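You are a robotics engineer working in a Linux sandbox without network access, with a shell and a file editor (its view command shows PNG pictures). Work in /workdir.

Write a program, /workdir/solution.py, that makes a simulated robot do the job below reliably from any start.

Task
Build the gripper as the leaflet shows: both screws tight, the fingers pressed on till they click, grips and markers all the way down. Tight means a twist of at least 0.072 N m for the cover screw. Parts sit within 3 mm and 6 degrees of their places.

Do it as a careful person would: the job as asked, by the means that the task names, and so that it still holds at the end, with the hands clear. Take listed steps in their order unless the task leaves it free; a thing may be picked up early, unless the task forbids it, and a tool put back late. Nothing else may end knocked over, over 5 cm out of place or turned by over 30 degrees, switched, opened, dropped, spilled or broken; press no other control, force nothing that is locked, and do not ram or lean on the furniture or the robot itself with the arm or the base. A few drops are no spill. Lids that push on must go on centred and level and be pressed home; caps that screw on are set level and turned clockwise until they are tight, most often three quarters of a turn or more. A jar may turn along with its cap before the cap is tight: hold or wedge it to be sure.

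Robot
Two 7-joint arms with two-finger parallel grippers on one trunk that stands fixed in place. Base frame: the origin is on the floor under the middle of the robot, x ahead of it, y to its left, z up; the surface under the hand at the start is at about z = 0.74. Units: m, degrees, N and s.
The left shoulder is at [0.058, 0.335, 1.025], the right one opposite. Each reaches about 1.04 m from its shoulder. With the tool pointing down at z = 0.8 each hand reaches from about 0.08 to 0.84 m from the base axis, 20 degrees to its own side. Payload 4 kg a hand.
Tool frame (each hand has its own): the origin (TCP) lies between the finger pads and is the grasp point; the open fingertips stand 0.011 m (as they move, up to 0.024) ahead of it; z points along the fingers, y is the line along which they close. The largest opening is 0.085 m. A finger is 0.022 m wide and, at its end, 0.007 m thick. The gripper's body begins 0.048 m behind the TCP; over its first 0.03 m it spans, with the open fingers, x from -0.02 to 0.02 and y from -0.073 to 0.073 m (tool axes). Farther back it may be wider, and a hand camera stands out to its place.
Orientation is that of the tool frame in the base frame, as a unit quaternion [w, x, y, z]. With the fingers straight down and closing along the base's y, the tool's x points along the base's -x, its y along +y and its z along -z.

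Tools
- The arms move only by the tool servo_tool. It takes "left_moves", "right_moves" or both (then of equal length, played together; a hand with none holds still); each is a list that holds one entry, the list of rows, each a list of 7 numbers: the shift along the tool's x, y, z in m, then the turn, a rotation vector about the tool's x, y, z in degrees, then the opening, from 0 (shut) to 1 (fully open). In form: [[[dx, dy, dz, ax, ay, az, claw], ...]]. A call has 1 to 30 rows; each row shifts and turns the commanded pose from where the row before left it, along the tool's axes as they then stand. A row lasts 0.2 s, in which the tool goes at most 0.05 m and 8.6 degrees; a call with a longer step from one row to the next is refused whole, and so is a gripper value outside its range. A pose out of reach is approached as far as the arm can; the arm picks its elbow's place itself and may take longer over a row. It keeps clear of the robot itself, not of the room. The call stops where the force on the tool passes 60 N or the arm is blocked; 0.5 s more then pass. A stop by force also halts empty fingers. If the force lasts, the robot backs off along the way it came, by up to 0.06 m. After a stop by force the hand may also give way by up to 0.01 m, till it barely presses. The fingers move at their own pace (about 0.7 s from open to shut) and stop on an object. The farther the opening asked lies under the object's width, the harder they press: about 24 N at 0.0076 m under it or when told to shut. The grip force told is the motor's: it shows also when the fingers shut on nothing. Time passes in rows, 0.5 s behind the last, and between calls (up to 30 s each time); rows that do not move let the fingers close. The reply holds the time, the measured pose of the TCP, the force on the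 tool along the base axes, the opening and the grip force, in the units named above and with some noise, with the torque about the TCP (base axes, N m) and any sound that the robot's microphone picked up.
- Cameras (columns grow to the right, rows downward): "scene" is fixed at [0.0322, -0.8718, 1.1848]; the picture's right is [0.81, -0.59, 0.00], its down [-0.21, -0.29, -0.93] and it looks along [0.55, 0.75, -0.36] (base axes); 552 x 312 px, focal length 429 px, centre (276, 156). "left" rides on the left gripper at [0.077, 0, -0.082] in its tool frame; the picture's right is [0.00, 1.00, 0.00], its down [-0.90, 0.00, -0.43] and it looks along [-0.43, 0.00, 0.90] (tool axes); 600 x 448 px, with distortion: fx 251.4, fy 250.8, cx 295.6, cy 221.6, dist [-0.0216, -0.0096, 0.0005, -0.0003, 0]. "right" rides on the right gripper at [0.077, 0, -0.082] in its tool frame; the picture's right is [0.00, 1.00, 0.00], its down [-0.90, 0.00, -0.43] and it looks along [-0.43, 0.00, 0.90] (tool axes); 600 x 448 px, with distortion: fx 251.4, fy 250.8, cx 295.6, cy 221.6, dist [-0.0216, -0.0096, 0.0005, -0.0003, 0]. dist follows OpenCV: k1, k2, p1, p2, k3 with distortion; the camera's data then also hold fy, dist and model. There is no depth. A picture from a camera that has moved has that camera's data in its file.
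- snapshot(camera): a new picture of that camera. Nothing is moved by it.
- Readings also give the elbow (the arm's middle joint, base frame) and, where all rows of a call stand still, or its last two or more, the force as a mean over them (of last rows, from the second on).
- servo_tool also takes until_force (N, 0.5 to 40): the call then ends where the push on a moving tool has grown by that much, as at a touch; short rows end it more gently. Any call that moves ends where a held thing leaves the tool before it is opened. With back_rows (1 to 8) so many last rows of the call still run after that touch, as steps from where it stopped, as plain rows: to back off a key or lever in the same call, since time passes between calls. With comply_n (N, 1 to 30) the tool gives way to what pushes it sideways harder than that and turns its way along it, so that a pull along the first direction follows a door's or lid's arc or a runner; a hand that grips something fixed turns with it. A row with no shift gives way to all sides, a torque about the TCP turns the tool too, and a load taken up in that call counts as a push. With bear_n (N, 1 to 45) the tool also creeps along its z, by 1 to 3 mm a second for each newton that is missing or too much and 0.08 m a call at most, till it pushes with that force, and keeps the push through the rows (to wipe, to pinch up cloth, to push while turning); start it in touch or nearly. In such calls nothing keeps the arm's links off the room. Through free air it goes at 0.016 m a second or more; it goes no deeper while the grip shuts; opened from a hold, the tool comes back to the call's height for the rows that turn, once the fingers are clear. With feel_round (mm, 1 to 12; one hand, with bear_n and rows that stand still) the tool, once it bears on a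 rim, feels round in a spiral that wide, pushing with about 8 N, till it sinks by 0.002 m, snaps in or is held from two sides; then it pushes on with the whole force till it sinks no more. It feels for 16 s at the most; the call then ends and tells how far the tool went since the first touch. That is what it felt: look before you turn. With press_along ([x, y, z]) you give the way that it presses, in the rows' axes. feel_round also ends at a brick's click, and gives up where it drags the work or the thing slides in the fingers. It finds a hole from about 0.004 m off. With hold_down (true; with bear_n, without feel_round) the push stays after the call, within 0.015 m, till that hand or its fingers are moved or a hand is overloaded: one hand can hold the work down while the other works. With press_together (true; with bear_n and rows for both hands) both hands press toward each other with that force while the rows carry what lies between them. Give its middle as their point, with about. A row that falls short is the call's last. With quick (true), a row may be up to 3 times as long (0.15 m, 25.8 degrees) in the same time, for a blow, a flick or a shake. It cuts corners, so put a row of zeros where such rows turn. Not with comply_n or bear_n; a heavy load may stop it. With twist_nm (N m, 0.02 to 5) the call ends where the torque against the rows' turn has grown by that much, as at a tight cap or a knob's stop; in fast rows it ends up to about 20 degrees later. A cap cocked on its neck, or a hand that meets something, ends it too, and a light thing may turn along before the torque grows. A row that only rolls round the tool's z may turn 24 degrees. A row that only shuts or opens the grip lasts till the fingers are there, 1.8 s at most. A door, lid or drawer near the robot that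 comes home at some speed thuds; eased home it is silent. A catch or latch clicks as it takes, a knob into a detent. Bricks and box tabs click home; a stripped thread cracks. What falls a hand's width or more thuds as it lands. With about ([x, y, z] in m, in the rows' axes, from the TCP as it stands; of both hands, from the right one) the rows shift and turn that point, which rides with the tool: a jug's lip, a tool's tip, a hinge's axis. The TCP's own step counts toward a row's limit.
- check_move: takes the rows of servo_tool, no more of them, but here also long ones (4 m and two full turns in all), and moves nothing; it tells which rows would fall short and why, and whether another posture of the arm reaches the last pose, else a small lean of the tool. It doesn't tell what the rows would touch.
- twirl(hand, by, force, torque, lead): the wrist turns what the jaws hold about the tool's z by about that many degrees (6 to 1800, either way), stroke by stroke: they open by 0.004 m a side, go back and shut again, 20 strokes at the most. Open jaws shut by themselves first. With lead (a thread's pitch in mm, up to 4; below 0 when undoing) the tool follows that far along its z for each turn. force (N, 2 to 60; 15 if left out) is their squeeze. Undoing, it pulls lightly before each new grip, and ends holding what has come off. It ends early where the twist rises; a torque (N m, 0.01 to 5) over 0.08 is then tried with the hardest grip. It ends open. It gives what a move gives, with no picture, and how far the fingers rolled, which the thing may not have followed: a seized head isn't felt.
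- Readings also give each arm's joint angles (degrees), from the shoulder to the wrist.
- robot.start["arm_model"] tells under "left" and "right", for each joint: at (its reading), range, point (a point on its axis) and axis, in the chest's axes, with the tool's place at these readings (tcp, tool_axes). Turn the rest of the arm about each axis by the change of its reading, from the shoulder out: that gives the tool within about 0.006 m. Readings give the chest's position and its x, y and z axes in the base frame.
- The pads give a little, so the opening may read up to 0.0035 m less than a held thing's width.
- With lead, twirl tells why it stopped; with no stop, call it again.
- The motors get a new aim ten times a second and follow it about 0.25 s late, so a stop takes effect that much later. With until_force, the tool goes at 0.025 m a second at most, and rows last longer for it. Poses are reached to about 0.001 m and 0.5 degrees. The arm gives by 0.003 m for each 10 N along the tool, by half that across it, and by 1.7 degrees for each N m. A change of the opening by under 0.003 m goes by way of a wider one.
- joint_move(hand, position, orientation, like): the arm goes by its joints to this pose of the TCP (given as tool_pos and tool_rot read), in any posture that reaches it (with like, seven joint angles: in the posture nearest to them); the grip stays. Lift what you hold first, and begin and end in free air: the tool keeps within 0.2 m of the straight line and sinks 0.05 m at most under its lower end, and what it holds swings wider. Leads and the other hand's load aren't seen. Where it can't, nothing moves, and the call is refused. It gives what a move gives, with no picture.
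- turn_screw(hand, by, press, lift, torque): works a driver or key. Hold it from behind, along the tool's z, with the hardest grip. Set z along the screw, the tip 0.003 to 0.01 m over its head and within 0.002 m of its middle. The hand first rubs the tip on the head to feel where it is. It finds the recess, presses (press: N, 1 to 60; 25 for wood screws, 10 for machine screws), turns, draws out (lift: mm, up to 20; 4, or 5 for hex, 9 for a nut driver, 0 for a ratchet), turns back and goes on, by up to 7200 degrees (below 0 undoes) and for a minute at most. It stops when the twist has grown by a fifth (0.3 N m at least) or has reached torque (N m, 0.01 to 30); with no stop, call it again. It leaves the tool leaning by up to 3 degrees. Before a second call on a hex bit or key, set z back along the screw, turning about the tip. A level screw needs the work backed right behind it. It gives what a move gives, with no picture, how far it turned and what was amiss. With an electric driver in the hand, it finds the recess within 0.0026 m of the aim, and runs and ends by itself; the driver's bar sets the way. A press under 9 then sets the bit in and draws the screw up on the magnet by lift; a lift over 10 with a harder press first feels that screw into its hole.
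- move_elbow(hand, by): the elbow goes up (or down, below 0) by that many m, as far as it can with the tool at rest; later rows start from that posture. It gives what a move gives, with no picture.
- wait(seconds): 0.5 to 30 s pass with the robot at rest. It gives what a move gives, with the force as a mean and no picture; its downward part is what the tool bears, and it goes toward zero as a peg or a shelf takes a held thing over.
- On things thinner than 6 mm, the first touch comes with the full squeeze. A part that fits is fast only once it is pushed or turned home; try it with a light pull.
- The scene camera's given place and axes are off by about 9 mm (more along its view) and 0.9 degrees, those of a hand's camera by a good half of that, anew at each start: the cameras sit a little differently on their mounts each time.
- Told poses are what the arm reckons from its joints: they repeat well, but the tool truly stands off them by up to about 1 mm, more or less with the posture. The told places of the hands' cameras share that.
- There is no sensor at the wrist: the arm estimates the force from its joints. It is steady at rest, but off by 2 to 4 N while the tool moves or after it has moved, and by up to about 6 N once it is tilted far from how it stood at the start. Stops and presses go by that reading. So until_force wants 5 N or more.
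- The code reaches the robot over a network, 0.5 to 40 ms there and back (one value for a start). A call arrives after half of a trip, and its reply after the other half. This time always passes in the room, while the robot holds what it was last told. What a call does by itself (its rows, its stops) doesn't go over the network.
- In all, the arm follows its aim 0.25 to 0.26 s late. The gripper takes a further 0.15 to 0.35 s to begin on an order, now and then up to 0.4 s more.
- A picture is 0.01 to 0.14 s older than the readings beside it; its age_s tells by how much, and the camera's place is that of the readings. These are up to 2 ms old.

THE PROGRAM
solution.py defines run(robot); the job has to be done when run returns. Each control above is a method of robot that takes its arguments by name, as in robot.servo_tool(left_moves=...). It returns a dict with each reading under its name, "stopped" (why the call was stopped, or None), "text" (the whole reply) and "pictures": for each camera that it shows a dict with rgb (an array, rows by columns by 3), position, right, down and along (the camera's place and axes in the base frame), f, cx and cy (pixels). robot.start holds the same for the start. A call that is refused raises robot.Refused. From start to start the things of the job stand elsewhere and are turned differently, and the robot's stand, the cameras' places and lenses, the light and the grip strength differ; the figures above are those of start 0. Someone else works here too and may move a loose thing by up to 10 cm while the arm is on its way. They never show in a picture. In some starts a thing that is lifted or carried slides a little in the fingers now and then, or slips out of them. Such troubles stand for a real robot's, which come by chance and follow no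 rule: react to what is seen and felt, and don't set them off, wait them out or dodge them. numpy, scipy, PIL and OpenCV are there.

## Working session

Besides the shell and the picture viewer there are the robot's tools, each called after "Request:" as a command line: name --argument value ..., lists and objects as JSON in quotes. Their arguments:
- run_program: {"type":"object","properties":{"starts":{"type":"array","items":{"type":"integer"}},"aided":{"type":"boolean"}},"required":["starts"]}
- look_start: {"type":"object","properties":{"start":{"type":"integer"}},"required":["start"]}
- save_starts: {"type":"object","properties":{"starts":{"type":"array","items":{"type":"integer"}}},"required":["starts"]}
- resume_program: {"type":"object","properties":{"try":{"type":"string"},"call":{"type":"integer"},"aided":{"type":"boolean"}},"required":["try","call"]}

Start 0 reads:
t: 0.0
left_tool_pos: [0.4759, 0.2627, 1.0095]
left_tool_rot: [0.0, 0.0, 1.0, 0.0]
left_contact_force: [0.0, 0.0, 0.0]
left_ft_torque: [0.0, 0.0, 0.0]
left_gripper_width: 0.0853
left_grasp_force: 0.1
left_joint angles: [-20.7, 22.7, -42.5, 91.5, 16.0, 72.0, 155.5]
left_elbow: [0.2059, 0.393, 1.4149]
right_tool_pos: [0.5193, -0.1607, 1.028]
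right_tool_rot: [0.0, 0.0, 1.0, 0.0]
right_contact_force: [0.0, 0.0, 0.0]
right_ft_torque: [0.0, 0.0, 0.0]
right_gripper_width: 0.0853
right_grasp_force: 0.0
right_joint angles: [-3.9, 31.3, -41.5, 75.5, 20.4, 80.6, 143.3]
right_elbow: [0.2741, -0.351, 1.3868]
chest position: [0.0001, 0.0, 1.0246]
chest axes: [[1.0, 0.0004, 0.0], [-0.0004, 1.0, 0.0], [0.0, 0.0, 1.0]]
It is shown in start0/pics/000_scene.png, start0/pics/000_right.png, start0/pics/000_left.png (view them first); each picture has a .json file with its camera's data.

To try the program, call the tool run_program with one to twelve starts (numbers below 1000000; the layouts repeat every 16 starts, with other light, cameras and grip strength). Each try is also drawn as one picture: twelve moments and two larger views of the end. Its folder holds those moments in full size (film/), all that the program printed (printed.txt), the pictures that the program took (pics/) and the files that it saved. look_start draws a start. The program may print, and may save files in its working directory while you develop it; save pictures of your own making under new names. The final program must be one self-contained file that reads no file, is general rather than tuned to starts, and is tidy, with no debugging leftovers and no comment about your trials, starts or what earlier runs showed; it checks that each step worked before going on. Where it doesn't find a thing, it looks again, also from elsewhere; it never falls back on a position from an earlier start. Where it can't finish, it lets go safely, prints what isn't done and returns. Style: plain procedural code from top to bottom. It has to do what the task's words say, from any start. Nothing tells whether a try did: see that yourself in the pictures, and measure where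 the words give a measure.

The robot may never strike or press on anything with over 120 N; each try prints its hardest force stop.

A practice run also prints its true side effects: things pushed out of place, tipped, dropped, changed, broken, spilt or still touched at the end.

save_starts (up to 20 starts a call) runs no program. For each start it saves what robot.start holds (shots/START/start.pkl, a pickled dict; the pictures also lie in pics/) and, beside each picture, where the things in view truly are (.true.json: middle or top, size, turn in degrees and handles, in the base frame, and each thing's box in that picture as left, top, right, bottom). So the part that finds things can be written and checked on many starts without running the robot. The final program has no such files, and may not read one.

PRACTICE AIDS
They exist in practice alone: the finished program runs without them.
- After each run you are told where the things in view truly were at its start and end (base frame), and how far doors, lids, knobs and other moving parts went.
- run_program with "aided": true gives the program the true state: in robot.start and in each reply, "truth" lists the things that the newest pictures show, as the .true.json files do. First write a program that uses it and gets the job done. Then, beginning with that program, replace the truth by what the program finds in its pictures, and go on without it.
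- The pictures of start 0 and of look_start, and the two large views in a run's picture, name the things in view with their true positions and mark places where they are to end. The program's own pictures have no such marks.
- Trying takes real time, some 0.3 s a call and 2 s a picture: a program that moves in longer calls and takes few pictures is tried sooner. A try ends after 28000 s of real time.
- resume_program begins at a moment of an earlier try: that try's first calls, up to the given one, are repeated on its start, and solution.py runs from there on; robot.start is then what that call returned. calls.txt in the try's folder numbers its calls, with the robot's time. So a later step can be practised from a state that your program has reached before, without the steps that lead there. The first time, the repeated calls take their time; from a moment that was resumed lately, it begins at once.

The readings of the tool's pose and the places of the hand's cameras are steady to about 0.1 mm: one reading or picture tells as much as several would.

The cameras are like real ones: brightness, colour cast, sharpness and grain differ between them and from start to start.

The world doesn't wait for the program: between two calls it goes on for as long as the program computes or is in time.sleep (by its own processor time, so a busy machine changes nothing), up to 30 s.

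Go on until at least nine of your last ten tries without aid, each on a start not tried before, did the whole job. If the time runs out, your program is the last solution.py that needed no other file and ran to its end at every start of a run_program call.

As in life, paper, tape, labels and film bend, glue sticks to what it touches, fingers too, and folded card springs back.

```bash
cd /workdir; ls -laR . | head -50; cat start0/pics/*.json; nproc; free -g
```

```text
.:
total 16
drwxr-xr-x  4 agent agent 4096 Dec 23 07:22 .
drwxr-xr-x 22 root  root  4096 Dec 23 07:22 ..
drwxr-xr-x  2 agent agent 4096 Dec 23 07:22 pics
drwxr-xr-x  3 agent agent 4096 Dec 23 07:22 start0

./pics:
total 8
drwxr-xr-x 2 agent agent 4096 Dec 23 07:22 .
drwxr-xr-x 4 agent agent 4096 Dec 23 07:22 ..

./start0:
total 12
drwxr-xr-x 3 agent agent 4096 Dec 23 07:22 .
drwxr-xr-x 4 agent agent 4096 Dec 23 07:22 ..
drwxr-xr-x 2 agent agent 4096 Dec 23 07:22 pics

./start0/pics:
total 1112
drwxr-xr-x 2 agent agent   4096 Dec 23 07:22 .
drwxr-xr-x 3 agent agent   4096 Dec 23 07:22 ..
-rw-r--r-- 1 agent agent    273 Jan  1  1970 000_left.json
-rw-r--r-- 1 agent agent 421038 Jan  1  1970 000_left.png
-rw-r--r-- 1 agent agent    278 Jan  1  1970 000_right.json
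-rw-r--r-- 1 agent agent 393678 Jan  1  1970 000_right.png
-rw-r--r-- 1 agent agent    196 Jan  1  1970 000_scene.json
-rw-r--r-- 1 agent agent 297847 Jan  1  1970 000_scene.png
{"position": [0.398, 0.2624, 1.0907], "right": [-0.0014, 1.0, 0.0007], "down": [0.9026, 0.001, 0.4305], "along": [0.4305, 0.0013, -0.9026], "f": 251.4, "cx": 295.6, "cy": 221.6, "fy": 250.8, "dist": [-0.0216, -0.0096, 0.0005, -0.0003, 0], "model": "radial", "age_s": 0.036}{"position": [0.4425, -0.1607, 1.1084], "right": [-0.0005, 1.0, -0.0004], "down": [0.9026, 0.0007, 0.4304], "along": [0.4304, -0.0002, -0.9026], "f": 251.4, "cx": 295.6, "cy": 221.6, "fy": 250.8, "dist": [-0.0216, -0.0096, 0.0005, -0.0003, 0], "model": "radial", "age_s": 0.037}{"position": [0.0322, -0.8718, 1.1848], "right": [0.8082, -0.5888, 0.0], "down": [-0.2104, -0.2888, -0.934], "along": [0.55, 0.7549, -0.3573], "f": 428.6, "cx": 276.0, "cy": 156.0, "age_s": 0.085}2
               total        used        free      shared  buff/cache   available
Mem:               3           0           3           0           0           3
Swap:              0           0           0
```

View /workdir/start0/pics/000_scene.png

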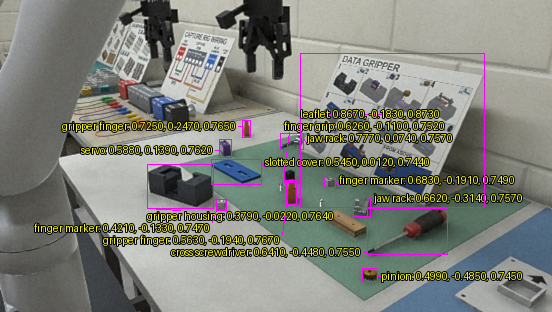

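View /workdir/start0/pics/000_right.png

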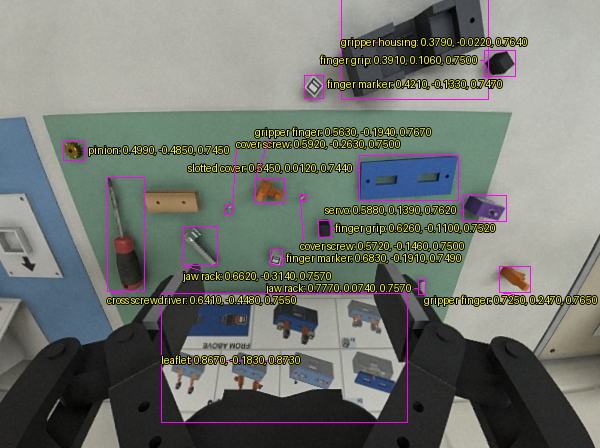

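View /workdir/start0/pics/000_left.png

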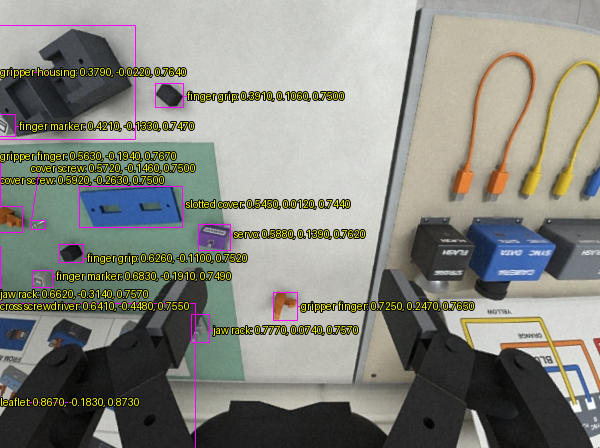

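Request:
save_starts --starts '[0,1,2,3,4,5,6,7,8,9,10,11,12,13,14,15]'

```text
shots/0: start.pkl, pics/000_scene.true.json, pics/000_right.true.json, pics/000_left.true.json
shots/1: start.pkl, pics/000_scene.true.json, pics/000_right.true.json, pics/000_left.true.json
shots/2: start.pkl, pics/000_scene.true.json, pics/000_right.true.json, pics/000_left.true.json
shots/3: start.pkl, pics/000_scene.true.json, pics/000_right.true.json, pics/000_left.true.json
shots/4: start.pkl, pics/000_scene.true.json, pics/000_right.true.json, pics/000_left.true.json
shots/5: start.pkl, pics/000_scene.true.json, pics/000_right.true.json, pics/000_left.true.json
shots/6: start.pkl, pics/000_scene.true.json, pics/000_right.true.json, pics/000_left.true.json
shots/7: start.pkl, pics/000_scene.true.json, pics/000_right.true.json, pics/000_left.true.json
shots/8: start.pkl, pics/000_scene.true.json, pics/000_right.true.json, pics/000_left.true.json
shots/9: start.pkl, pics/000_scene.true.json, pics/000_right.true.json, pics/000_left.true.json
shots/10: start.pkl, pics/000_scene.true.json, pics/000_right.true.json, pics/000_left.true.json
shots/11: start.pkl, pics/000_scene.true.json, pics/000_right.true.json, pics/000_left.true.json
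shots/12: start.pkl, pics/000_scene.true.json, pics/000_right.true.json, pics/000_left.true.json
shots/13: start.pkl, pics/000_scene.true.json, pics/000_right.true.json, pics/000_left.true.json
shots/14: start.pkl, pics/000_scene.true.json, pics/000_right.true.json, pics/000_left.true.json
shots/15: start.pkl, pics/000_scene.true.json, pics/000_right.true.json, pics/000_left.true.json
```

```bash
cd /workdir; ls -R shots/0; cat shots/0/pics/000_right.true.json; python3 -c "
import pickle
d=pickle.load(open('shots/0/start.pkl','rb'))
for k,v in d.items():
    if k=='pictures': print(k,{c:list(p.keys()) for c,p in v.items()})
    else: print(k,v)
"
```

```text
shots/0:
pics
start.pkl

shots/0/pics:
000_left.json
000_left.png
000_left.true.json
000_right.json
000_right.png
000_right.true.json
000_scene.json
000_scene.png
000_scene.true.json
{"time_s": 0.0, "things": [{"name": "gripper housing", "centre": [0.379, -0.022, 0.764], "size": [0.142, 0.058, 0.053], "yaw": 112.0, "tilt": 0, "foot_top_z": [0.738, 0.791], "box": [341, -20, 488, 99]}, {"name": "servo", "centre": [0.588, 0.139, 0.762], "size": [0.04, 0.022, 0.044], "yaw": -103.0, "tilt": 0, "foot_top_z": [0.74, 0.784], "box": [463, 195, 506, 221]}, {"name": "pinion", "centre": [0.499, -0.485, 0.745], "size": [0.024, 0.024, 0.01], "yaw": -69.0, "tilt": 0, "foot_top_z": [0.74, 0.75], "box": [63, 141, 84, 160]}, {"name": "jaw rack", "centre": [0.777, 0.074, 0.757], "size": [0.072, 0.026, 0.034], "yaw": -170.0, "tilt": 0, "foot_top_z": [0.74, 0.774], "box": [418, 279, 425, 294]}, {"name": "jaw rack", "centre": [0.662, -0.314, 0.757], "size": [0.072, 0.026, 0.034], "yaw": 35.0, "tilt": 0, "foot_top_z": [0.74, 0.774], "box": [183, 226, 217, 265]}, {"name": "slotted cover", "centre": [0.545, 0.012, 0.744], "size": [0.142, 0.058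, 0.008], "yaw": -86.0, "tilt": 0, "foot_top_z": [0.74, 0.748], "box": [359, 155, 458, 200]}, {"name": "finger grip", "centre": [0.391, 0.106, 0.75], "size": [0.016, 0.02, 0.024], "yaw": -43.0, "tilt": 0, "foot_top_z": [0.738, 0.762], "box": [484, 50, 515, 76]}, {"name": "finger marker", "centre": [0.421, -0.133, 0.747], "size": [0.018, 0.018, 0.018], "yaw": -39.0, "tilt": 0, "foot_top_z": [0.738, 0.756], "box": [304, 75, 323, 98]}, {"name": "finger grip", "centre": [0.626, -0.11, 0.752], "size": [0.016, 0.02, 0.024], "yaw": 95.0, "tilt": 0, "foot_top_z": [0.74, 0.764], "box": [318, 220, 331, 237]}, {"name": "finger marker", "centre": [0.683, -0.191, 0.749], "size": [0.018, 0.018, 0.018], "yaw": -16.0, "tilt": 0, "foot_top_z": [0.74, 0.758], "box": [270, 249, 282, 265]}, {"name": "cover screw", "centre": [0.592, -0.263, 0.75], "size": [0.009, 0.009, 0.02], "yaw": -119.0, "tilt": 0, "foot_top_z": [0.74, 0.76], "box": [224, 205, 232, 214]}, {"name": "cover screw", "centre": [0.572, -0.146, 0.75], "size": [0.009, 0.009, 0.02], "yaw": 37.0, "tilt": 0, "foot_top_z": [0.74, 0.76], "box": [300, 194, 306, 201]}, {"name": "gripper finger", "centre": [0.725, 0.247, 0.765], "size": [0.038, 0.017, 0.054], "yaw": -105.0, "tilt": 0, "foot_top_z": [0.738, 0.792], "box": [499, 266, 530, 292]}, {"name": "gripper finger", "centre": [0.563, -0.194, 0.767], "size": [0.038, 0.017, 0.054], "yaw": -118.0, "tilt": 0, "foot_top_z": [0.74, 0.794], "box": [255, 178, 284, 202]}, {"name": "leaflet", "centre": [0.867, -0.183, 0.873], "size": [0.42, 0.193, 0.265], "yaw": -90.0, "tilt": 0, "foot_top_z": [0.74, 1.005], "box": [161, 293, 407, 422]}, {"name": "cross screwdriver", "centre": [0.641, -0.448, 0.755], "size": [0.204, 0.034, 0.031], "yaw": 177.0, "tilt": 0, "foot_top_z": [0.74, 0.771], "handles":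 [[0.698, -0.451, 0.755]], "box": [107, 177, 144, 291]}]}stopped None
text t: 0.0
left_tool_pos: [0.4759, 0.2627, 1.0095]
left_tool_rot: [0.0, 0.0, 1.0, 0.0]
left_contact_force: [0.0, 0.0, 0.0]
left_ft_torque: [0.0, 0.0, 0.0]
left_gripper_width: 0.0853
left_grasp_force: 0.1
left_joint angles: [-20.7, 22.7, -42.5, 91.5, 16.0, 72.0, 155.5]
left_elbow: [0.2059, 0.393, 1.4149]
right_tool_pos: [0.5193, -0.1607, 1.028]
right_tool_rot: [0.0, 0.0, 1.0, 0.0]
right_contact_force: [0.0, 0.0, 0.0]
right_ft_torque: [0.0, 0.0, 0.0]
right_gripper_width: 0.0853
right_grasp_force: 0.0
right_joint angles: [-3.9, 31.3, -41.5, 75.5, 20.4, 80.6, 143.3]
right_elbow: [0.2741, -0.351, 1.3868]
chest position: [0.0001, 0.0, 1.0246]
chest axes: [[1.0, 0.0004, 0.0], [-0.0004, 1.0, 0.0], [0.0, 0.0, 1.0]]
t 0.0
left_tool_pos [0.4759, 0.2627, 1.0095]
left_tool_rot [0.0, 0.0, 1.0, 0.0]
left_contact_force [0.0, 0.0, 0.0]
left_ft_torque [0.0, 0.0, 0.0]
left_gripper_width 0.0853
left_grasp_force 0.1
left_joint angles [-20.7, 22.7, -42.5, 91.5, 16.0, 72.0, 155.5]
left_elbow [0.2059, 0.393, 1.4149]
right_tool_pos [0.5193, -0.1607, 1.028]
right_tool_rot [0.0, 0.0, 1.0, 0.0]
right_contact_force [0.0, 0.0, 0.0]
right_ft_torque [0.0, 0.0, 0.0]
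right_gripper_width 0.0853
right_grasp_force 0.0
right_joint angles [-3.9, 31.3, -41.5, 75.5, 20.4, 80.6, 143.3]
right_elbow [0.2741, -0.351, 1.3868]
chest position [0.0001, 0.0, 1.0246]
chest axes [[1.0, 0.0004, 0.0], [-0.0004, 1.0, 0.0], [0.0, 0.0, 1.0]]
pictures {'scene': ['position', 'right', 'down', 'along', 'f', 'cx', 'cy', 'age_s', 'rgb'], 'right': ['position', 'right', 'down', 'along', 'f', 'cx', 'cy', 'fy', 'dist', 'model', 'age_s', 'rgb'], 'left': ['position', 'right', 'down', 'along', 'f', 'cx', 'cy', 'fy', 'dist', 'model', 'age_s', 'rgb']}
arm_model {'left': {'at': [-20.68, 22.73, -42.45, 91.52, 15.96, 71.98, 155.46], 'range': [[-175.0, 175.0], [-126.0, 126.0], [-175.0, 175.0], [2.0, 145.0], [-175.0, 175.0], [-117.0, 117.0], [-175.0, 175.0]], 'point': [[0.06, 0.33, -0.1284], [0.0581, 0.335, 0.0], [0.1319, 0.3697, 0.194], [0.2059, 0.3926, 0.3897], [0.3842, 0.3046, 0.3269], [0.4758, 0.2626, 0.2941], [0.4757, 0.2626, 0.1267]], 'axis': [[0.0, 0.0, -1.0], [-0.3532, 0.9356, 0.0], [0.3615, 0.1365, 0.9223], [0.3218, 0.9102, -0.2608], [0.8652, -0.3946, -0.3094], [0.4151, 0.9098, 0.0007], [0.0002, 0.0007, -1.0]], 'slides': [False, False, False, False, False, False, False], 'tcp': [0.4758, 0.2627, -0.0154], 'tool_axes': [[-1.0, -0.0002, -0.0002], [-0.0002, 1.0, 0.0007], [0.0002, 0.0007, -1.0]]}, 'right': {'at': [-3.87, 31.29, -41.49, 75.54, 20.43, 80.61, 143.29], 'range': [[-175.0, 175.0], [-126.0, 126.0], [-175.0, 175.0], [2.0, 145.0], [-175.0, 175.0], [-117.0, 117.0], [-175.0, 175.0]], 'point': [[0.06, -0.33, -0.1284], [0.0596, -0.3354, 0.0], [0.1682, -0.3491, 0.1798], [0.274, -0.3515, 0.3618], [0.4356, -0.2236, 0.3299], [0.5193, -0.161, 0.3126], [0.5192, -0.1609, 0.1452]], 'axis': [[0.0, 0.0, 1.0], [0.0675, 0.9977, 0.0], [-0.5182, 0.0351, -0.8545], [-0.5143, 0.7855,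 0.3441], [-0.7911, -0.5895, 0.1633], [-0.5976, 0.8018, -0.0002], [-0.0001, 0.0002, 1.0]], 'slides': [False, False, False, False, False, False, False], 'tcp': [0.5192, -0.1609, 0.0031], 'tool_axes': [[-1.0, 0.0002, 0.0], [0.0002, 1.0, -0.0002], [0.0001, -0.0002, -1.0]]}}
```

```bash
cd /workdir; python3 -c "
import json,glob
for s in range(16):
    th={}
    for c in ['scene','right','left']:
        for t in json.load(open(f'shots/{s}/pics/000_{c}.true.json'))['things']:
            th[(t['name'],tuple(t['centre']))]=t
    print('---',s)
    for k in sorted(th):
        t=th[k]; print('  ',t['name'],t['centre'],t['size'],t['yaw'],t['tilt'])
" | head -150; python3 -c "import cv2,scipy,numpy,sys; print(cv2.__version__,scipy.__version__,numpy.__version__,sys.version)"; pip list 2>/dev/null
```

```text
--- 0
   cover screw [0.572, -0.146, 0.75] [0.009, 0.009, 0.02] 37.0 0
   cover screw [0.592, -0.263, 0.75] [0.009, 0.009, 0.02] -119.0 0
   cross screwdriver [0.641, -0.448, 0.755] [0.204, 0.034, 0.031] 177.0 0
   finger grip [0.391, 0.106, 0.75] [0.016, 0.02, 0.024] -43.0 0
   finger grip [0.626, -0.11, 0.752] [0.016, 0.02, 0.024] 95.0 0
   finger marker [0.421, -0.133, 0.747] [0.018, 0.018, 0.018] -39.0 0
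   finger marker [0.683, -0.191, 0.749] [0.018, 0.018, 0.018] -16.0 0
   gripper finger [0.563, -0.194, 0.767] [0.038, 0.017, 0.054] -118.0 0
   gripper finger [0.725, 0.247, 0.765] [0.038, 0.017, 0.054] -105.0 0
   gripper housing [0.379, -0.022, 0.764] [0.142, 0.058, 0.053] 112.0 0
   jaw rack [0.662, -0.314, 0.757] [0.072, 0.026, 0.034] 35.0 0
   jaw rack [0.777, 0.074, 0.757] [0.072, 0.026, 0.034] -170.0 0
   leaflet [0.867, -0.183, 0.873] [0.42, 0.193, 0.265] -90.0 0
   pinion [0.499, -0.485, 0.745] [0.024, 0.024, 0.01] -69.0 0
   servo [0.588, 0.139, 0.762] [0.04, 0.022, 0.044] -103.0 0
   slotted cover [0.545, 0.012, 0.744] [0.142, 0.058, 0.008] -86.0 0
--- 1
   cover screw [0.643, -0.053, 0.75] [0.009, 0.009, 0.02] 102.0 0
   cover screw [0.713, -0.125, 0.75] [0.009, 0.009, 0.02] 16.0 0
   cross screwdriver [0.738, -0.442, 0.755] [0.204, 0.034, 0.031] -156.0 0
   finger grip [0.729, -0.066, 0.752] [0.016, 0.02, 0.024] 90.0 0
   finger grip [0.905, 0.088, 0.752] [0.016, 0.02, 0.024] -150.0 0
   finger marker [0.624, -0.212, 0.749] [0.018, 0.018, 0.018] -138.0 0
   finger marker [0.742, -0.224, 0.749] [0.018, 0.018, 0.018] 114.0 0
   gripper finger [0.687, 0.161, 0.767] [0.038, 0.017, 0.054] -73.0 0
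   gripper finger [0.756, -0.28, 0.767] [0.038, 0.017, 0.054] 44.0 0
   gripper housing [0.495, -0.165, 0.766] [0.142, 0.058, 0.053] 170.0 1
   jaw rack [0.55, -0.453, 0.757] [0.072, 0.026, 0.034] 65.0 0
   jaw rack [0.652, -0.097, 0.757] [0.072, 0.026, 0.034] -13.0 0
   pinion [0.723, 0.032, 0.745] [0.024, 0.024, 0.01] -114.0 0
   rover battery [0.559, -0.63, 0.753] [0.07, 0.04, 0.026] -90.0 0
   servo [0.621, 0.095, 0.762] [0.04, 0.022, 0.044] -140.0 0
   slotted cover [0.492, 0.109, 0.744] [0.142, 0.058, 0.008] -64.0 2
--- 2
   cover screw [0.48, -0.11, 0.75] [0.009, 0.009, 0.02] 84.0 0
   cover screw [0.598, 0.032, 0.75] [0.009, 0.009, 0.02] -116.0 0
   finger grip [0.492, 0.06, 0.752] [0.016, 0.02, 0.024] 153.0 0
   finger grip [0.506, -0.144, 0.752] [0.016, 0.02, 0.024] -15.0 0
   finger marker [0.411, -0.342, 0.747] [0.018, 0.018, 0.018] 101.0 0
   finger marker [0.668, 0.025, 0.749] [0.018, 0.018, 0.018] 132.0 0
   gripper finger [0.62, -0.021, 0.767] [0.038, 0.017, 0.054] -131.0 0
   gripper finger [0.698, -0.23, 0.767] [0.038, 0.017, 0.054] 73.0 0
   gripper housing [0.616, -0.11, 0.766] [0.142, 0.058, 0.053] 5.0 0
   jaw rack [0.429, -0.278, 0.756] [0.072, 0.026, 0.034] 162.0 2
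   jaw rack [0.551, 0.139, 0.757] [0.072, 0.026, 0.034] -54.0 0
   pinion [0.365, 0.005, 0.743] [0.024, 0.024, 0.01] -134.0 0
   servo [0.691, 0.109, 0.762] [0.04, 0.022, 0.044] -51.0 0
   slotted cover [0.685, 0.233, 0.744] [0.142, 0.058, 0.008] 100.0 0
--- 3
   cover screw [0.54, -0.014, 0.75] [0.009, 0.009, 0.02] -67.0 0
   cover screw [0.674, -0.036, 0.75] [0.009, 0.009, 0.02] 175.0 0
   finger grip [0.642, 0.135, 0.752] [0.016, 0.02, 0.024] 78.0 0
   finger grip [0.686, 0.142, 0.752] [0.016, 0.02, 0.024] 60.0 0
   finger marker [0.534, -0.056, 0.749] [0.018, 0.018, 0.018] 62.0 0
   finger marker [0.542, -0.318, 0.749] [0.018, 0.018, 0.018] 64.0 0
   gripper finger [0.69, 0.326, 0.765] [0.038, 0.017, 0.054] 127.0 0
   gripper finger [0.752, 0.232, 0.767] [0.038, 0.017, 0.054] 87.0 0
   gripper housing [0.603, -0.081, 0.766] [0.142, 0.058, 0.053] -96.0 0
   jaw rack [0.372, -0.285, 0.755] [0.072, 0.026, 0.034] -167.0 0
   jaw rack [0.419, 0.05, 0.756] [0.072, 0.026, 0.034] 176.0 2
   pinion [0.431, -0.096, 0.743] [0.024, 0.024, 0.01] -72.0 0
   servo [0.479, 0.124, 0.762] [0.04, 0.022, 0.044] -161.0 0
   slotted cover [0.561, 0.107, 0.744] [0.142, 0.058, 0.008] 96.0 0
--- 4
   cover screw [0.554, -0.361, 0.75] [0.009, 0.009, 0.02] 151.0 0
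   cover screw [0.582, -0.221, 0.75] [0.009, 0.009, 0.02] 54.0 0
   cross screwdriver [0.709, -0.275, 0.755] [0.204, 0.034, 0.031] 170.0 0
   finger grip [0.384, 0.285, 0.75] [0.016, 0.02, 0.024] 59.0 0
   finger grip [0.45, 0.339, 0.752] [0.016, 0.02, 0.024] 113.0 0
   finger marker [0.563, -0.063, 0.749] [0.018, 0.018, 0.018] -87.0 0
   finger marker [0.754, -0.038, 0.749] [0.018, 0.018, 0.018] -13.0 0
   gripper finger [0.566, 0.305, 0.767] [0.038, 0.017, 0.054] -165.0 0
   gripper finger [0.712, -0.109, 0.767] [0.038, 0.017, 0.054] 42.0 0
   gripper housing [0.45, -0.001, 0.766] [0.142, 0.058, 0.053] 18.0 0
   jaw rack [0.591, 0.005, 0.757] [0.072, 0.026, 0.034] 88.0 0
   jaw rack [0.675, 0.029, 0.757] [0.072, 0.026, 0.034] -53.0 0
   pinion [0.397, -0.099, 0.743] [0.024, 0.024, 0.01] 73.0 0
   rover battery [0.509, -0.48, 0.753] [0.07, 0.04, 0.026] -90.0 0
   servo [0.453, -0.114, 0.762] [0.04, 0.022, 0.044] -145.0 0
   slotted cover [0.672, 0.15, 0.744] [0.142, 0.058, 0.008] 165.0 0
--- 5
   cover screw [0.387, -0.254, 0.748] [0.009, 0.009, 0.02] -20.0 0
   cover screw [0.5, -0.394, 0.75] [0.009, 0.009, 0.02] -107.0 0
   finger grip [0.607, 0.235, 0.75] [0.016, 0.02, 0.024] -17.0 0
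   finger grip [0.635, -0.089, 0.752] [0.016, 0.02, 0.024] -2.0 0
   finger marker [0.681, -0.136, 0.749] [0.018, 0.018, 0.018] 86.0 0
   finger marker [0.687, -0.358, 0.749] [0.018, 0.018, 0.018] 128.0 0
   gripper finger [0.447, -0.127, 0.765] [0.038, 0.017, 0.054] -158.0 0
   gripper finger [0.705, -0.016, 0.767] [0.038, 0.017, 0.054] 74.0 0
   gripper housing [0.562, -0.163, 0.766] [0.142, 0.058, 0.053] 90.0 0
   jaw rack [0.714, -0.188, 0.757] [0.072, 0.026, 0.034] 168.0 0
   jaw rack [0.833, 0.216, 0.756] [0.072, 0.026, 0.034] -105.0 2
   pinion [0.794, -0.154, 0.745] [0.024, 0.024, 0.01] -44.0 0
   servo [0.46, -0.266, 0.76] [0.04, 0.022, 0.044] -67.0 0
   slotted cover [0.591, 0.109, 0.744] [0.142, 0.058, 0.008] 140.0 0
--- 6
   cover screw [0.602, -0.367, 0.75] [0.009, 0.009, 0.02] -3.0 0
   cross screwdriver [0.668, -0.429, 0.755] [0.204, 0.034, 0.031] -167.0 0
   finger grip [0.364, -0.015, 0.75] [0.016, 0.02, 0.024] -33.0 0
   finger grip [0.511, -0.138, 0.752] [0.016, 0.02, 0.024] -25.0 0
   finger marker [0.526, -0.239, 0.749] [0.018, 0.018, 0.018] -144.0 0
   finger marker [0.671, -0.181, 0.749] [0.018, 0.018, 0.018] 44.0 0
   gripper finger [0.427, -0.102, 0.765] [0.038, 0.017, 0.054] 157.0 0
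   gripper finger [0.722, -0.149, 0.767] [0.038, 0.017, 0.054] -14.0 0
   gripper housing [0.586, -0.069, 0.766] [0.142, 0.058, 0.053] -175.0 0
   jaw rack [0.425, -0.255, 0.756] [0.072, 0.026, 0.034] -169.0 2
   jaw rack [0.565, -0.181, 0.757] [0.072, 0.026, 0.034] 2.0 0
   pinion [0.717, -0.276, 0.745] [0.024, 0.024, 0.01] 20.0 0
   servo [0.617, 0.064, 0.762] [0.04, 0.022, 0.044] -55.0 0
   slotted cover [0.363, 0.082, 0.742] [0.142, 0.058, 0.008] -151.0 0
--- 7
   cover screw [0.469, -0.453, 0.75] [0.009, 0.009, 0.02] -54.0 0
   cover screw [0.69, -0.384, 0.75] [0.009, 0.009, 0.02] 142.0 0
   cross screwdriver [0.608, -0.507, 0.755] [0.204, 0.034, 0.031] 175.0 0
   finger grip [0.52, 0.037, 0.752] [0.016, 0.02, 0.024] 122.0 0
   finger grip [0.699, -0.09, 0.752] [0.016, 0.02, 0.024] -94.0 0
   finger marker [0.47, -0.133, 0.749] [0.018, 0.018, 0.018] 6.0 0
   finger marker [0.557, -0.23, 0.749] [0.018, 0.018, 0.018] 167.0 0
   gripper finger [0.704, 0.038, 0.767] [0.038, 0.017, 0.054] 53.0 0
   gripper finger [0.771, 0.068, 0.767] [0.038, 0.017, 0.054] 69.0 0
   gripper housing [0.679, -0.226, 0.766] [0.142, 0.058, 0.053] 13.0 0
   jaw rack [0.437, -0.027, 0.756] [0.072, 0.026, 0.034] 114.0 6
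   jaw rack [0.445, -0.299, 0.756] [0.072, 0.026, 0.034] 84.0 7
   pinion [0.732, -0.402, 0.745] [0.024, 0.024, 0.01] -179.0 0
   rover battery [0.509, -0.68, 0.753] [0.07, 0.04, 0.026] -90.0 0
   servo [0.691, 0.133, 0.762] [0.04, 0.022, 0.044] -127.0 0
   slotted cover [0.599, -0.068, 0.744] [0.142, 0.058, 0.008] -100.0 0
--- 8
   cover screw [0.704, 0.034, 0.75] [0.009, 0.009, 0.02] 124.0 0
   finger grip [0.609, 0.307, 0.75] [0.016, 0.02, 0.024] -82.0 0
   finger grip [0.796, 0.184, 0.752] [0.016, 0.02, 0.024] 60.0 0
   finger marker [0.451, -0.269, 0.747] [0.018, 0.018, 0.018] -57.0 0
   finger marker [0.538, -0.14, 0.749] [0.018, 0.018, 0.018] -12.0 0
   gripper finger [0.384, 0.069, 0.765] [0.038, 0.017, 0.054] 129.0 0
   gripper finger [0.539, 0.012, 0.767] [0.038, 0.017, 0.054] 3.0 0
   gripper housing [0.729, -0.086, 0.766] [0.142, 0.058, 0.053] 0.0 0
   jaw rack [0.554, -0.071, 0.757] [0.072, 0.026, 0.034] 161.0 0
   jaw rack [0.737, 0.265, 0.756] [0.072, 0.026, 0.034] -104.0 2
   pinion [0.641, 0.021, 0.745] [0.024, 0.024, 0.01] -144.0 0
   servo [0.703, -0.191, 0.762] [0.04, 0.022, 0.044] 56.0 0
   slotted cover [0.649, 0.101, 0.744] [0.142, 0.058, 0.008] 12.0 0
--- 9
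   cover screw [0.682, -0.191, 0.75] [0.009, 0.009, 0.02] -148.0 0
   cover screw [0.75, -0.07, 0.75] [0.009, 0.009, 0.02] -169.0 0
   cross screwdriver [0.696, -0.343, 0.755] [0.204, 0.034, 0.031] 175.0 0
   finger grip [0.634, 0.388, 0.75] [0.016, 0.02, 0.024] -1.0 0
   finger grip [0.688, 0.081, 0.752] [0.016, 0.02, 0.024] -79.0 0
   finger marker [0.425, -0.111, 0.747] [0.018, 0.018, 0.018] -56.0 0
   finger marker [0.484, -0.155, 0.747] [0.018, 0.018, 0.018] -96.0 0
4.12.0 1.16.1 2.3.5 3.13.15 (main, Aug  5 2026, 12:25:43) [GCC 15.3.0]
```

```bash
cd /workdir; mkdir -p v; python3 -c "
from PIL import Image
W=Image.new('RGB',(552*3,312*4))
for s in range(12):
    W.paste(Image.open(f'shots/{s}/pics/000_scene.png'),((s%3)*552,(s//3)*312))
W.save('v/scenes.png')
"
```

```text
(no output)
```

View /workdir/v/scenes.png

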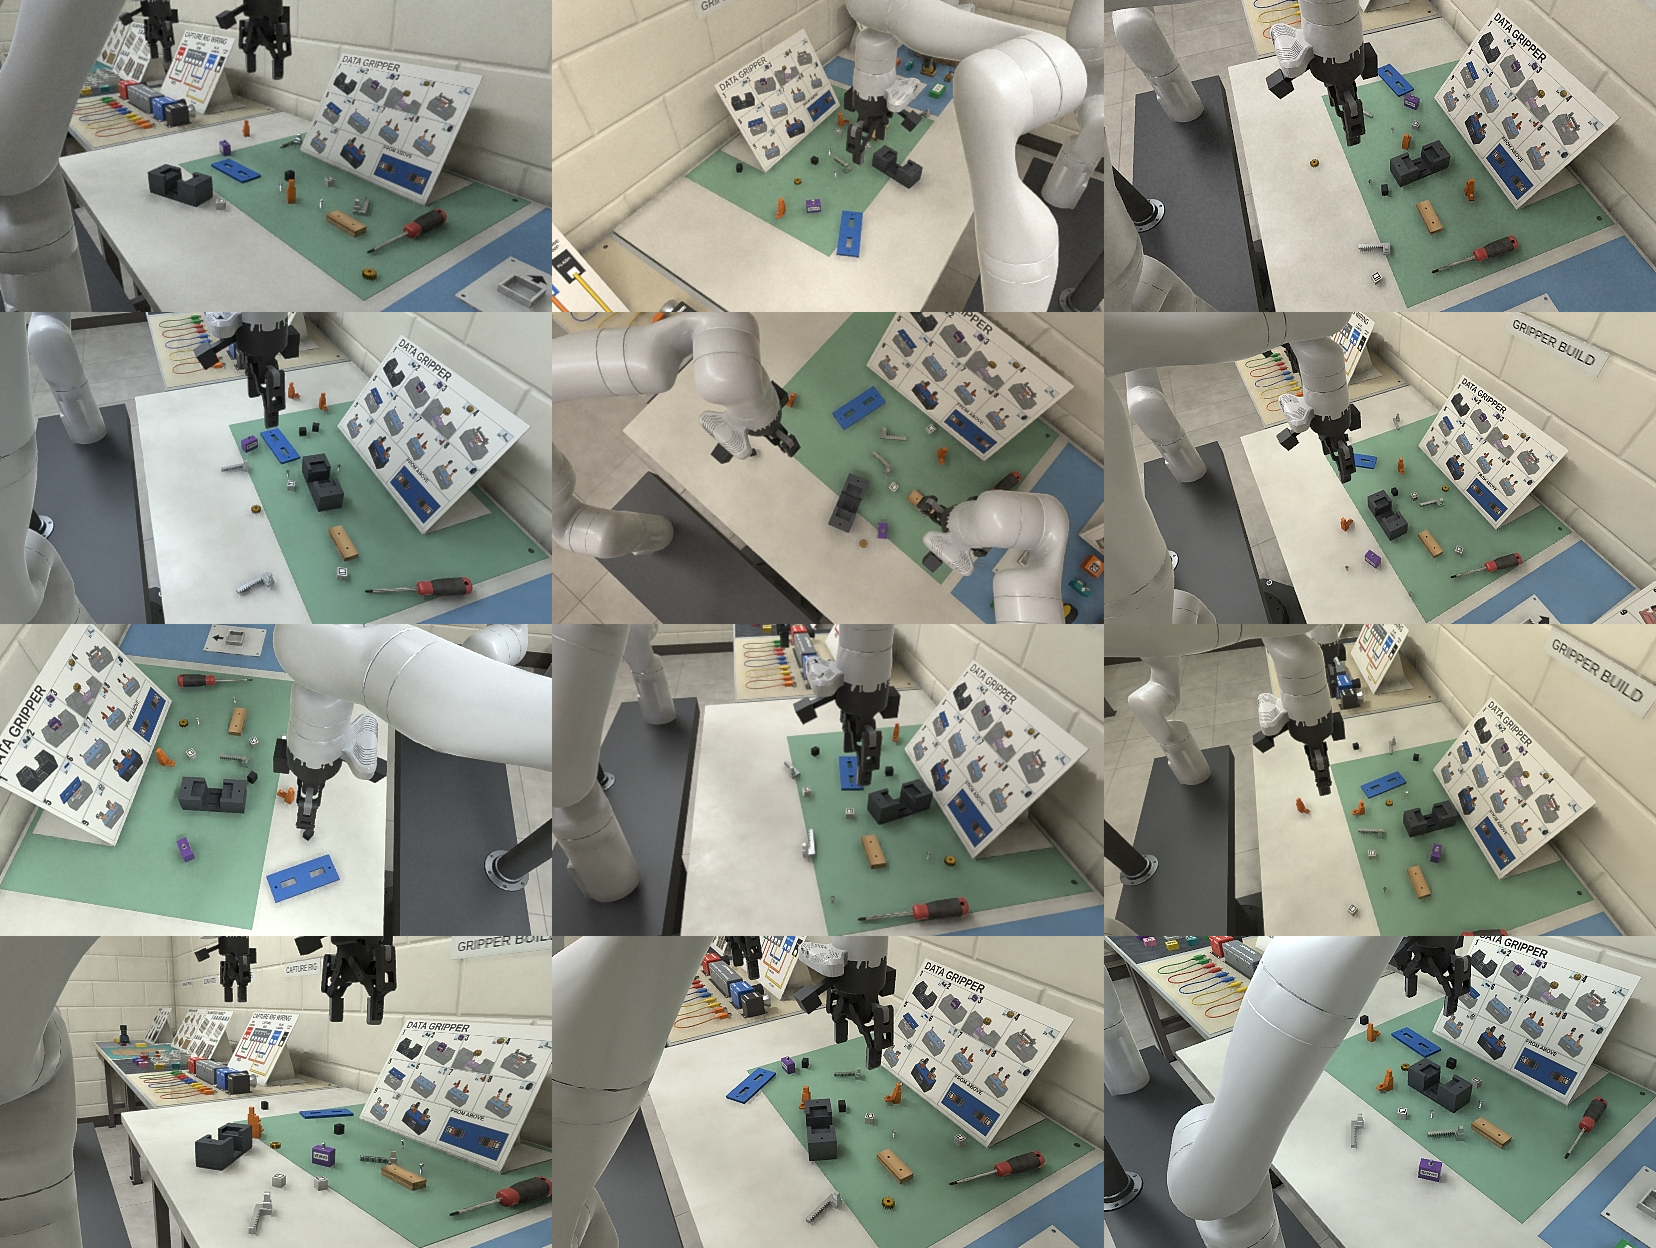

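```bash
cd /workdir; mkdir -p dev; cat > dev/base.py <<'EOF'
import numpy as np, cv2, pickle, os
from scipy.spatial.transform import Rotation as Rot

DOWN = np.array([[-1.,0,0],[0,1,0],[0,0,-1]])
CAM_P = np.array([0.077,0,-0.082])
def rz(d): return Rot.from_euler('z',d,degrees=True).as_matrix()
def ry(d): return Rot.from_euler('y',d,degrees=True).as_matrix()
def rx(d): return Rot.from_euler('x',d,degrees=True).as_matrix()
def q2R(q): return Rot.from_quat([q[1],q[2],q[3],q[0]]).as_matrix()
def R2q(R):
    q=Rot.from_matrix(R).as_quat(); return [float(q[3]),float(q[0]),float(q[1]),float(q[2])]
class Arm:
    def __init__(s,robot,hand):
        s.robot=robot; s.hand=hand; s.last=robot.start
        s.p=np.array(robot.start[hand+'_tool_pos']); s.R=q2R(robot.start[hand+'_tool_rot']); s.claw=min(1,robot.start[hand+'_gripper_width']/0.085)
    def meas(s):
        return np.array(s.last[s.hand+'_tool_pos']), q2R(s.last[s.hand+'_tool_rot'])
    def sync(s):
        s.p,s.R=s.meas()
    def rows(s,p,R,claw,step=0.04,turn=8.0,n=None):
        p=np.array(p,float)
        rv=Rot.from_matrix(s.R.T@R).as_rotvec(degrees=True)
        if n is None: n=max(1,int(np.ceil(max(np.linalg.norm(p-s.p)/step,np.linalg.norm(rv)/turn))))
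        out=[];Rc=s.R.copy()
        for i in range(n):
            out.append([float(v) for v in [*(Rc.T@(p-s.p)/n),*(rv/n),claw]])
            Rc=Rc@Rot.from_rotvec(rv/n,degrees=True).as_matrix()
        return out
    def go(s,p=None,R=None,claw=None,step=0.04,turn=8.0,still=0,n=None,**kw):
        p=s.p if p is None else np.array(p,float); R=s.R if R is None else R; claw=s.claw if claw is None else claw
        rows=s.rows(p,R,claw,step,turn,n)+[[0,0,0,0,0,0,claw]]*still
        s.claw=claw
        for i in range(0,len(rows),30):
            s.last=s.robot.servo_tool(**{s.hand+'_moves':[rows[i:i+30]]},**kw)
            if s.last['stopped']:
                print('STOP',s.last['stopped']); s.sync(); return s.last
        s.p,s.R=p,R
        return s.last
    def snap(s,name=None,cam=None):
        r=s.robot.snapshot(camera=cam or s.hand)
        return r
EOF
cat > solution.py <<'EOF'
import sys,os
sys.path.insert(0,'/workdir/dev')
print(os.getcwd(), os.path.exists('/workdir/dev/base.py'))
from base import *
def run(robot):
    a=Arm(robot,'right')
    R=ry(-28.5)@DOWN
    n=np.array([-0.81,0,0.59]); up=np.array([0.59,0,0.81])
    c=np.array([0.867,-0.183,0.873])
    for (u,v,d) in [(0,0,0.3),(0.12,0.09,0.17),(0,0.09,0.17),(-0.12,0.09,0.17),(-0.12,0.0,0.17),(0,0.0,0.17),(0.12,0.0,0.17),(0.12,-0.08,0.17),(0,-0.08,0.17),(-0.12,-0.08,0.17)]:
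        cp=c+np.array([0,u,0])+up*(v+0.02)+n*d
        r=a.go(cp-R@CAM_P,R)
        print(r['text']); print(list(r['pictures'].keys()) if 'pictures' in r else None)
        r=a.snap(); print(r['text'])
EOF
```

```text
(no output)
```

Request:
run_program --starts '[0]' --aided true

```text
start 0: the program ran to its end; ended at 17 s after 20 calls; force stops 0; side effects: none; picture: runs/002_start0/film.png
truly, at the start (base frame, m): gripper housing middle [0.379, -0.022, 0.764], turned 112.0 degrees; servo middle [0.588, 0.139, 0.762], turned -103.0 degrees; pinion middle [0.499, -0.485, 0.745], turned -69.0 degrees; jaw rack middle [0.777, 0.074, 0.757], turned -170.0 degrees; jaw rack middle [0.662, -0.314, 0.757], turned 35.0 degrees; slotted cover middle [0.545, 0.012, 0.744], turned -86.0 degrees; finger grip middle [0.391, 0.106, 0.75], turned -43.0 degrees; finger marker middle [0.421, -0.133, 0.747], turned -39.0 degrees; finger grip middle [0.626, -0.11, 0.752], turned 95.0 degrees; finger marker middle [0.683, -0.191, 0.749], turned -16.0 degrees; cover screw middle [0.592, -0.263, 0.75], turned -119.0 degrees; cover screw middle [0.572, -0.146, 0.75], turned 37.0 degrees; gripper finger middle [0.725, 0.247, 0.765], turned -105.0 degrees; gripper finger middle [0.563, -0.194, 0.767], turned -118.0 degrees; leaflet middle [0.867, -0.183, 0.873], turned -90.0 degrees; cross screwdriver middle [0.641, -0.448, 0.755], turned 177.0 degrees
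truly, at the end (base frame, m): gripper housing middle [0.379, -0.022, 0.764], turned 112.0 degrees; servo middle [0.588, 0.139, 0.762], turned -103.0 degrees; pinion middle [0.499, -0.485, 0.745], turned -69.0 degrees; jaw rack middle [0.777, 0.074, 0.757], turned -170.0 degrees; jaw rack middle [0.662, -0.314, 0.757], turned 35.0 degrees; slotted cover middle [0.545, 0.012, 0.744], turned -86.0 degrees; finger grip middle [0.391, 0.106, 0.75], turned -43.0 degrees; finger marker middle [0.421, -0.133, 0.747], turned -39.0 degrees; finger grip middle [0.626, -0.11, 0.752], turned 95.0 degrees; finger marker middle [0.683, -0.191, 0.749], turned -16.0 degrees; cover screw middle [0.592, -0.263, 0.75], turned -119.0 degrees; cover screw middle [0.572, -0.146, 0.75], turned 37.0 degrees; gripper finger middle [0.725, 0.247, 0.765], turned -105.0 degrees; gripper finger middle [0.563, -0.194, 0.767], turned -118.0 degrees; leaflet middle [0.867, -0.183, 0.873], turned -90.0 degrees; cross screwdriver middle [0.641, -0.448, 0.755], turned 177.0 degrees
.0246]
chest axes: [[1.0, 0.0001, 0.0], [-0.0001, 1.0, 0.0], [0.0, 0.0, 1.0]]
[]
taken
t: 13.7
left_tool_pos: [0.4757, 0.2628, 1.0096]
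left_tool_rot: [0.0, 0.0, 1.0, 0.0]
left_contact_force: [-0.5, -0.3, -0.4]
left_ft_torque: [-0.1, -0.43, 0.07]
left_gripper_width: 0.0853
left_grasp_force: 0.1
left_joint angles: [-20.7, 22.7, -42.5, 91.5, 16.0, 72.0, 155.4]
left_elbow: [0.2062, 0.393, 1.4152]
right_tool_pos: [0.7525, -0.0998, 0.889]
right_tool_rot: [0.249, 0.001, 0.969, 0.001]
right_contact_force: [3.4, 1.6, -2.1]
right_ft_torque: [-0.18, 0.39, -0.05]
right_gripper_width: 0.0853
right_grasp_force: 0.1
right_joint angles: [11.7, 50.3, -23.0, 69.3, 43.9, 42.7, 129.4]
right_elbow: [0.3772, -0.2709, 1.296]
right joints allow a turn about the tool's z of: [360.0, -50.0]
chest position: [0.0001, 0.0, 1.0246]
chest axes: [[1.0, 0.0, 0.0], [0.0, 1.0, 0.0], [0.0, 0.0, 1.0]]
[]
taken
t: 15.5
left_tool_pos: [0.4756, 0.2628, 1.0095]
left_tool_rot: [0.0, 0.0, 1.0, 0.0]
left_contact_force: [-0.1, -0.2, 0.2]
left_ft_torque: [-0.05, -0.4, -0.01]
left_gripper_width: 0.0853
left_grasp_force: 0.1
left_joint angles: [-20.7, 22.7, -42.5, 91.5, 15.9, 72.0, 155.5]
left_elbow: [0.2062, 0.393, 1.4152]
right_tool_pos: [0.7522, -0.2184, 0.8889]
right_tool_rot: [0.249, 0.001, 0.969, 0.001]
right_contact_force: [-0.5, 1.2, -1.9]
right_ft_torque: [-0.1, -0.16, -0.16]
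right_gripper_width: 0.0853
right_grasp_force: 0.1
right_joint angles: [-2.4, 46.6, -25.8, 78.4, 43.5, 35.8, 137.6]
right_elbow: [0.363, -0.3489, 1.3161]
right joints allow a turn about the tool's z of: [360.0, -50.0]
chest position: [0.0001, 0.0, 1.0246]
chest axes: [[1.0, 0.0, 0.0], [0.0, 1.0, 0.0], [0.0, 0.0, 1.0]]
[]
taken
t: 16.8
left_tool_pos: [0.4757, 0.2625, 1.0096]
left_tool_rot: [0.0, 0.0, 1.0, 0.0]
left_contact_force: [-0.3, -0.3, -0.6]
left_ft_torque: [0.01, -0.44, -0.11]
left_gripper_width: 0.0853
left_grasp_force: 0.0
left_joint angles: [-20.7, 22.7, -42.5, 91.5, 16.0, 72.0, 155.4]
left_elbow: [0.206, 0.3921, 1.4149]
right_tool_pos: [0.7527, -0.339, 0.8887]
right_tool_rot: [0.249, 0.001, 0.969, 0.001]
right_contact_force: [1.3, -1.2, -0.7]
right_ft_torque: [0.11, 0.22, 0.1]
right_gripper_width: 0.0853
right_grasp_force: 0.1
right_joint angles: [-18.2, 46.7, -31.4, 80.8, 41.8, 33.2, 150.4]
right_elbow: [0.3471, -0.431, 1.3159]
right joints allow a turn about the tool's z of: [360.0, -40.0]
chest position: [0.0001, -0.0001, 1.0246]
chest axes: [[1.0, -0.0001, 0.0], [0.0001, 1.0, 0.0], [0.0, 0.0, 1.0]]
[]
taken
```

```bash
cd /workdir; ls runs/002_start0 runs/002_start0/pics; head -5 runs/002_start0/printed.txt; cat runs/002_start0/calls.txt | head; python3 -c "
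from PIL import Image
import glob
fs=sorted(glob.glob('runs/002_start0/pics/*right.png'))
print(fs)
"
```

```text
runs/002_start0:
calls.txt
film
film.png
pics
printed.txt
solution.py

runs/002_start0/pics:
000_left.json
000_left.png
000_right.json
000_right.png
000_scene.json
000_scene.png
002_right.json
002_right.png
004_right.json
004_right.png
007_right.json
007_right.png
009_right.json
009_right.png
011_right.json
011_right.png
013_right.json
013_right.png
016_right.json
016_right.png
018_right.json
018_right.png
020_right.json
020_right.png
023_right.json
023_right.png
/workdir/runs/002_start0 True
t: 2.1
left_tool_pos: [0.4759, 0.2627, 1.0096]
left_tool_rot: [0.0, 0.0, 1.0, 0.0]
left_contact_force: [-0.1, -1.0, -0.6]
1 2.1 s servo_tool
2 2.1 s snapshot
3 4.1 s servo_tool
4 4.1 s snapshot
5 6.3 s servo_tool
6 6.3 s snapshot
7 7.5 s servo_tool
8 7.5 s snapshot
9 8.7 s servo_tool
10 8.7 s snapshot
['runs/002_start0/pics/000_right.png', 'runs/002_start0/pics/002_right.png', 'runs/002_start0/pics/004_right.png', 'runs/002_start0/pics/007_right.png', 'runs/002_start0/pics/009_right.png', 'runs/002_start0/pics/011_right.png', 'runs/002_start0/pics/013_right.png', 'runs/002_start0/pics/016_right.png', 'runs/002_start0/pics/018_right.png', 'runs/002_start0/pics/020_right.png', 'runs/002_start0/pics/023_right.png']
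```

```bash
cd /workdir; python3 -c "
from PIL import Image
import glob
fs=sorted(glob.glob('runs/002_start0/pics/*right.png'))[2:]
for k in range(3):
  W=Image.new('RGB',(1800,2*300*1))
  W=Image.new('RGB',(1800,700))
  for i in range(3):
    im=Image.open(fs[k*3+i]).rotate(180).crop((150,98,450,448)).resize((600,700),Image.LANCZOS)
    W.paste(im,((i if k!=1 else 2-i)*600,0))
  W.save(f'v/leaf{k}.png')
Image.open('runs/002_start0/pics/002_right.png').rotate(180).resize((1200,896),Image.LANCZOS).save('v/leaf.png')
"
```

```text
(no output)
```

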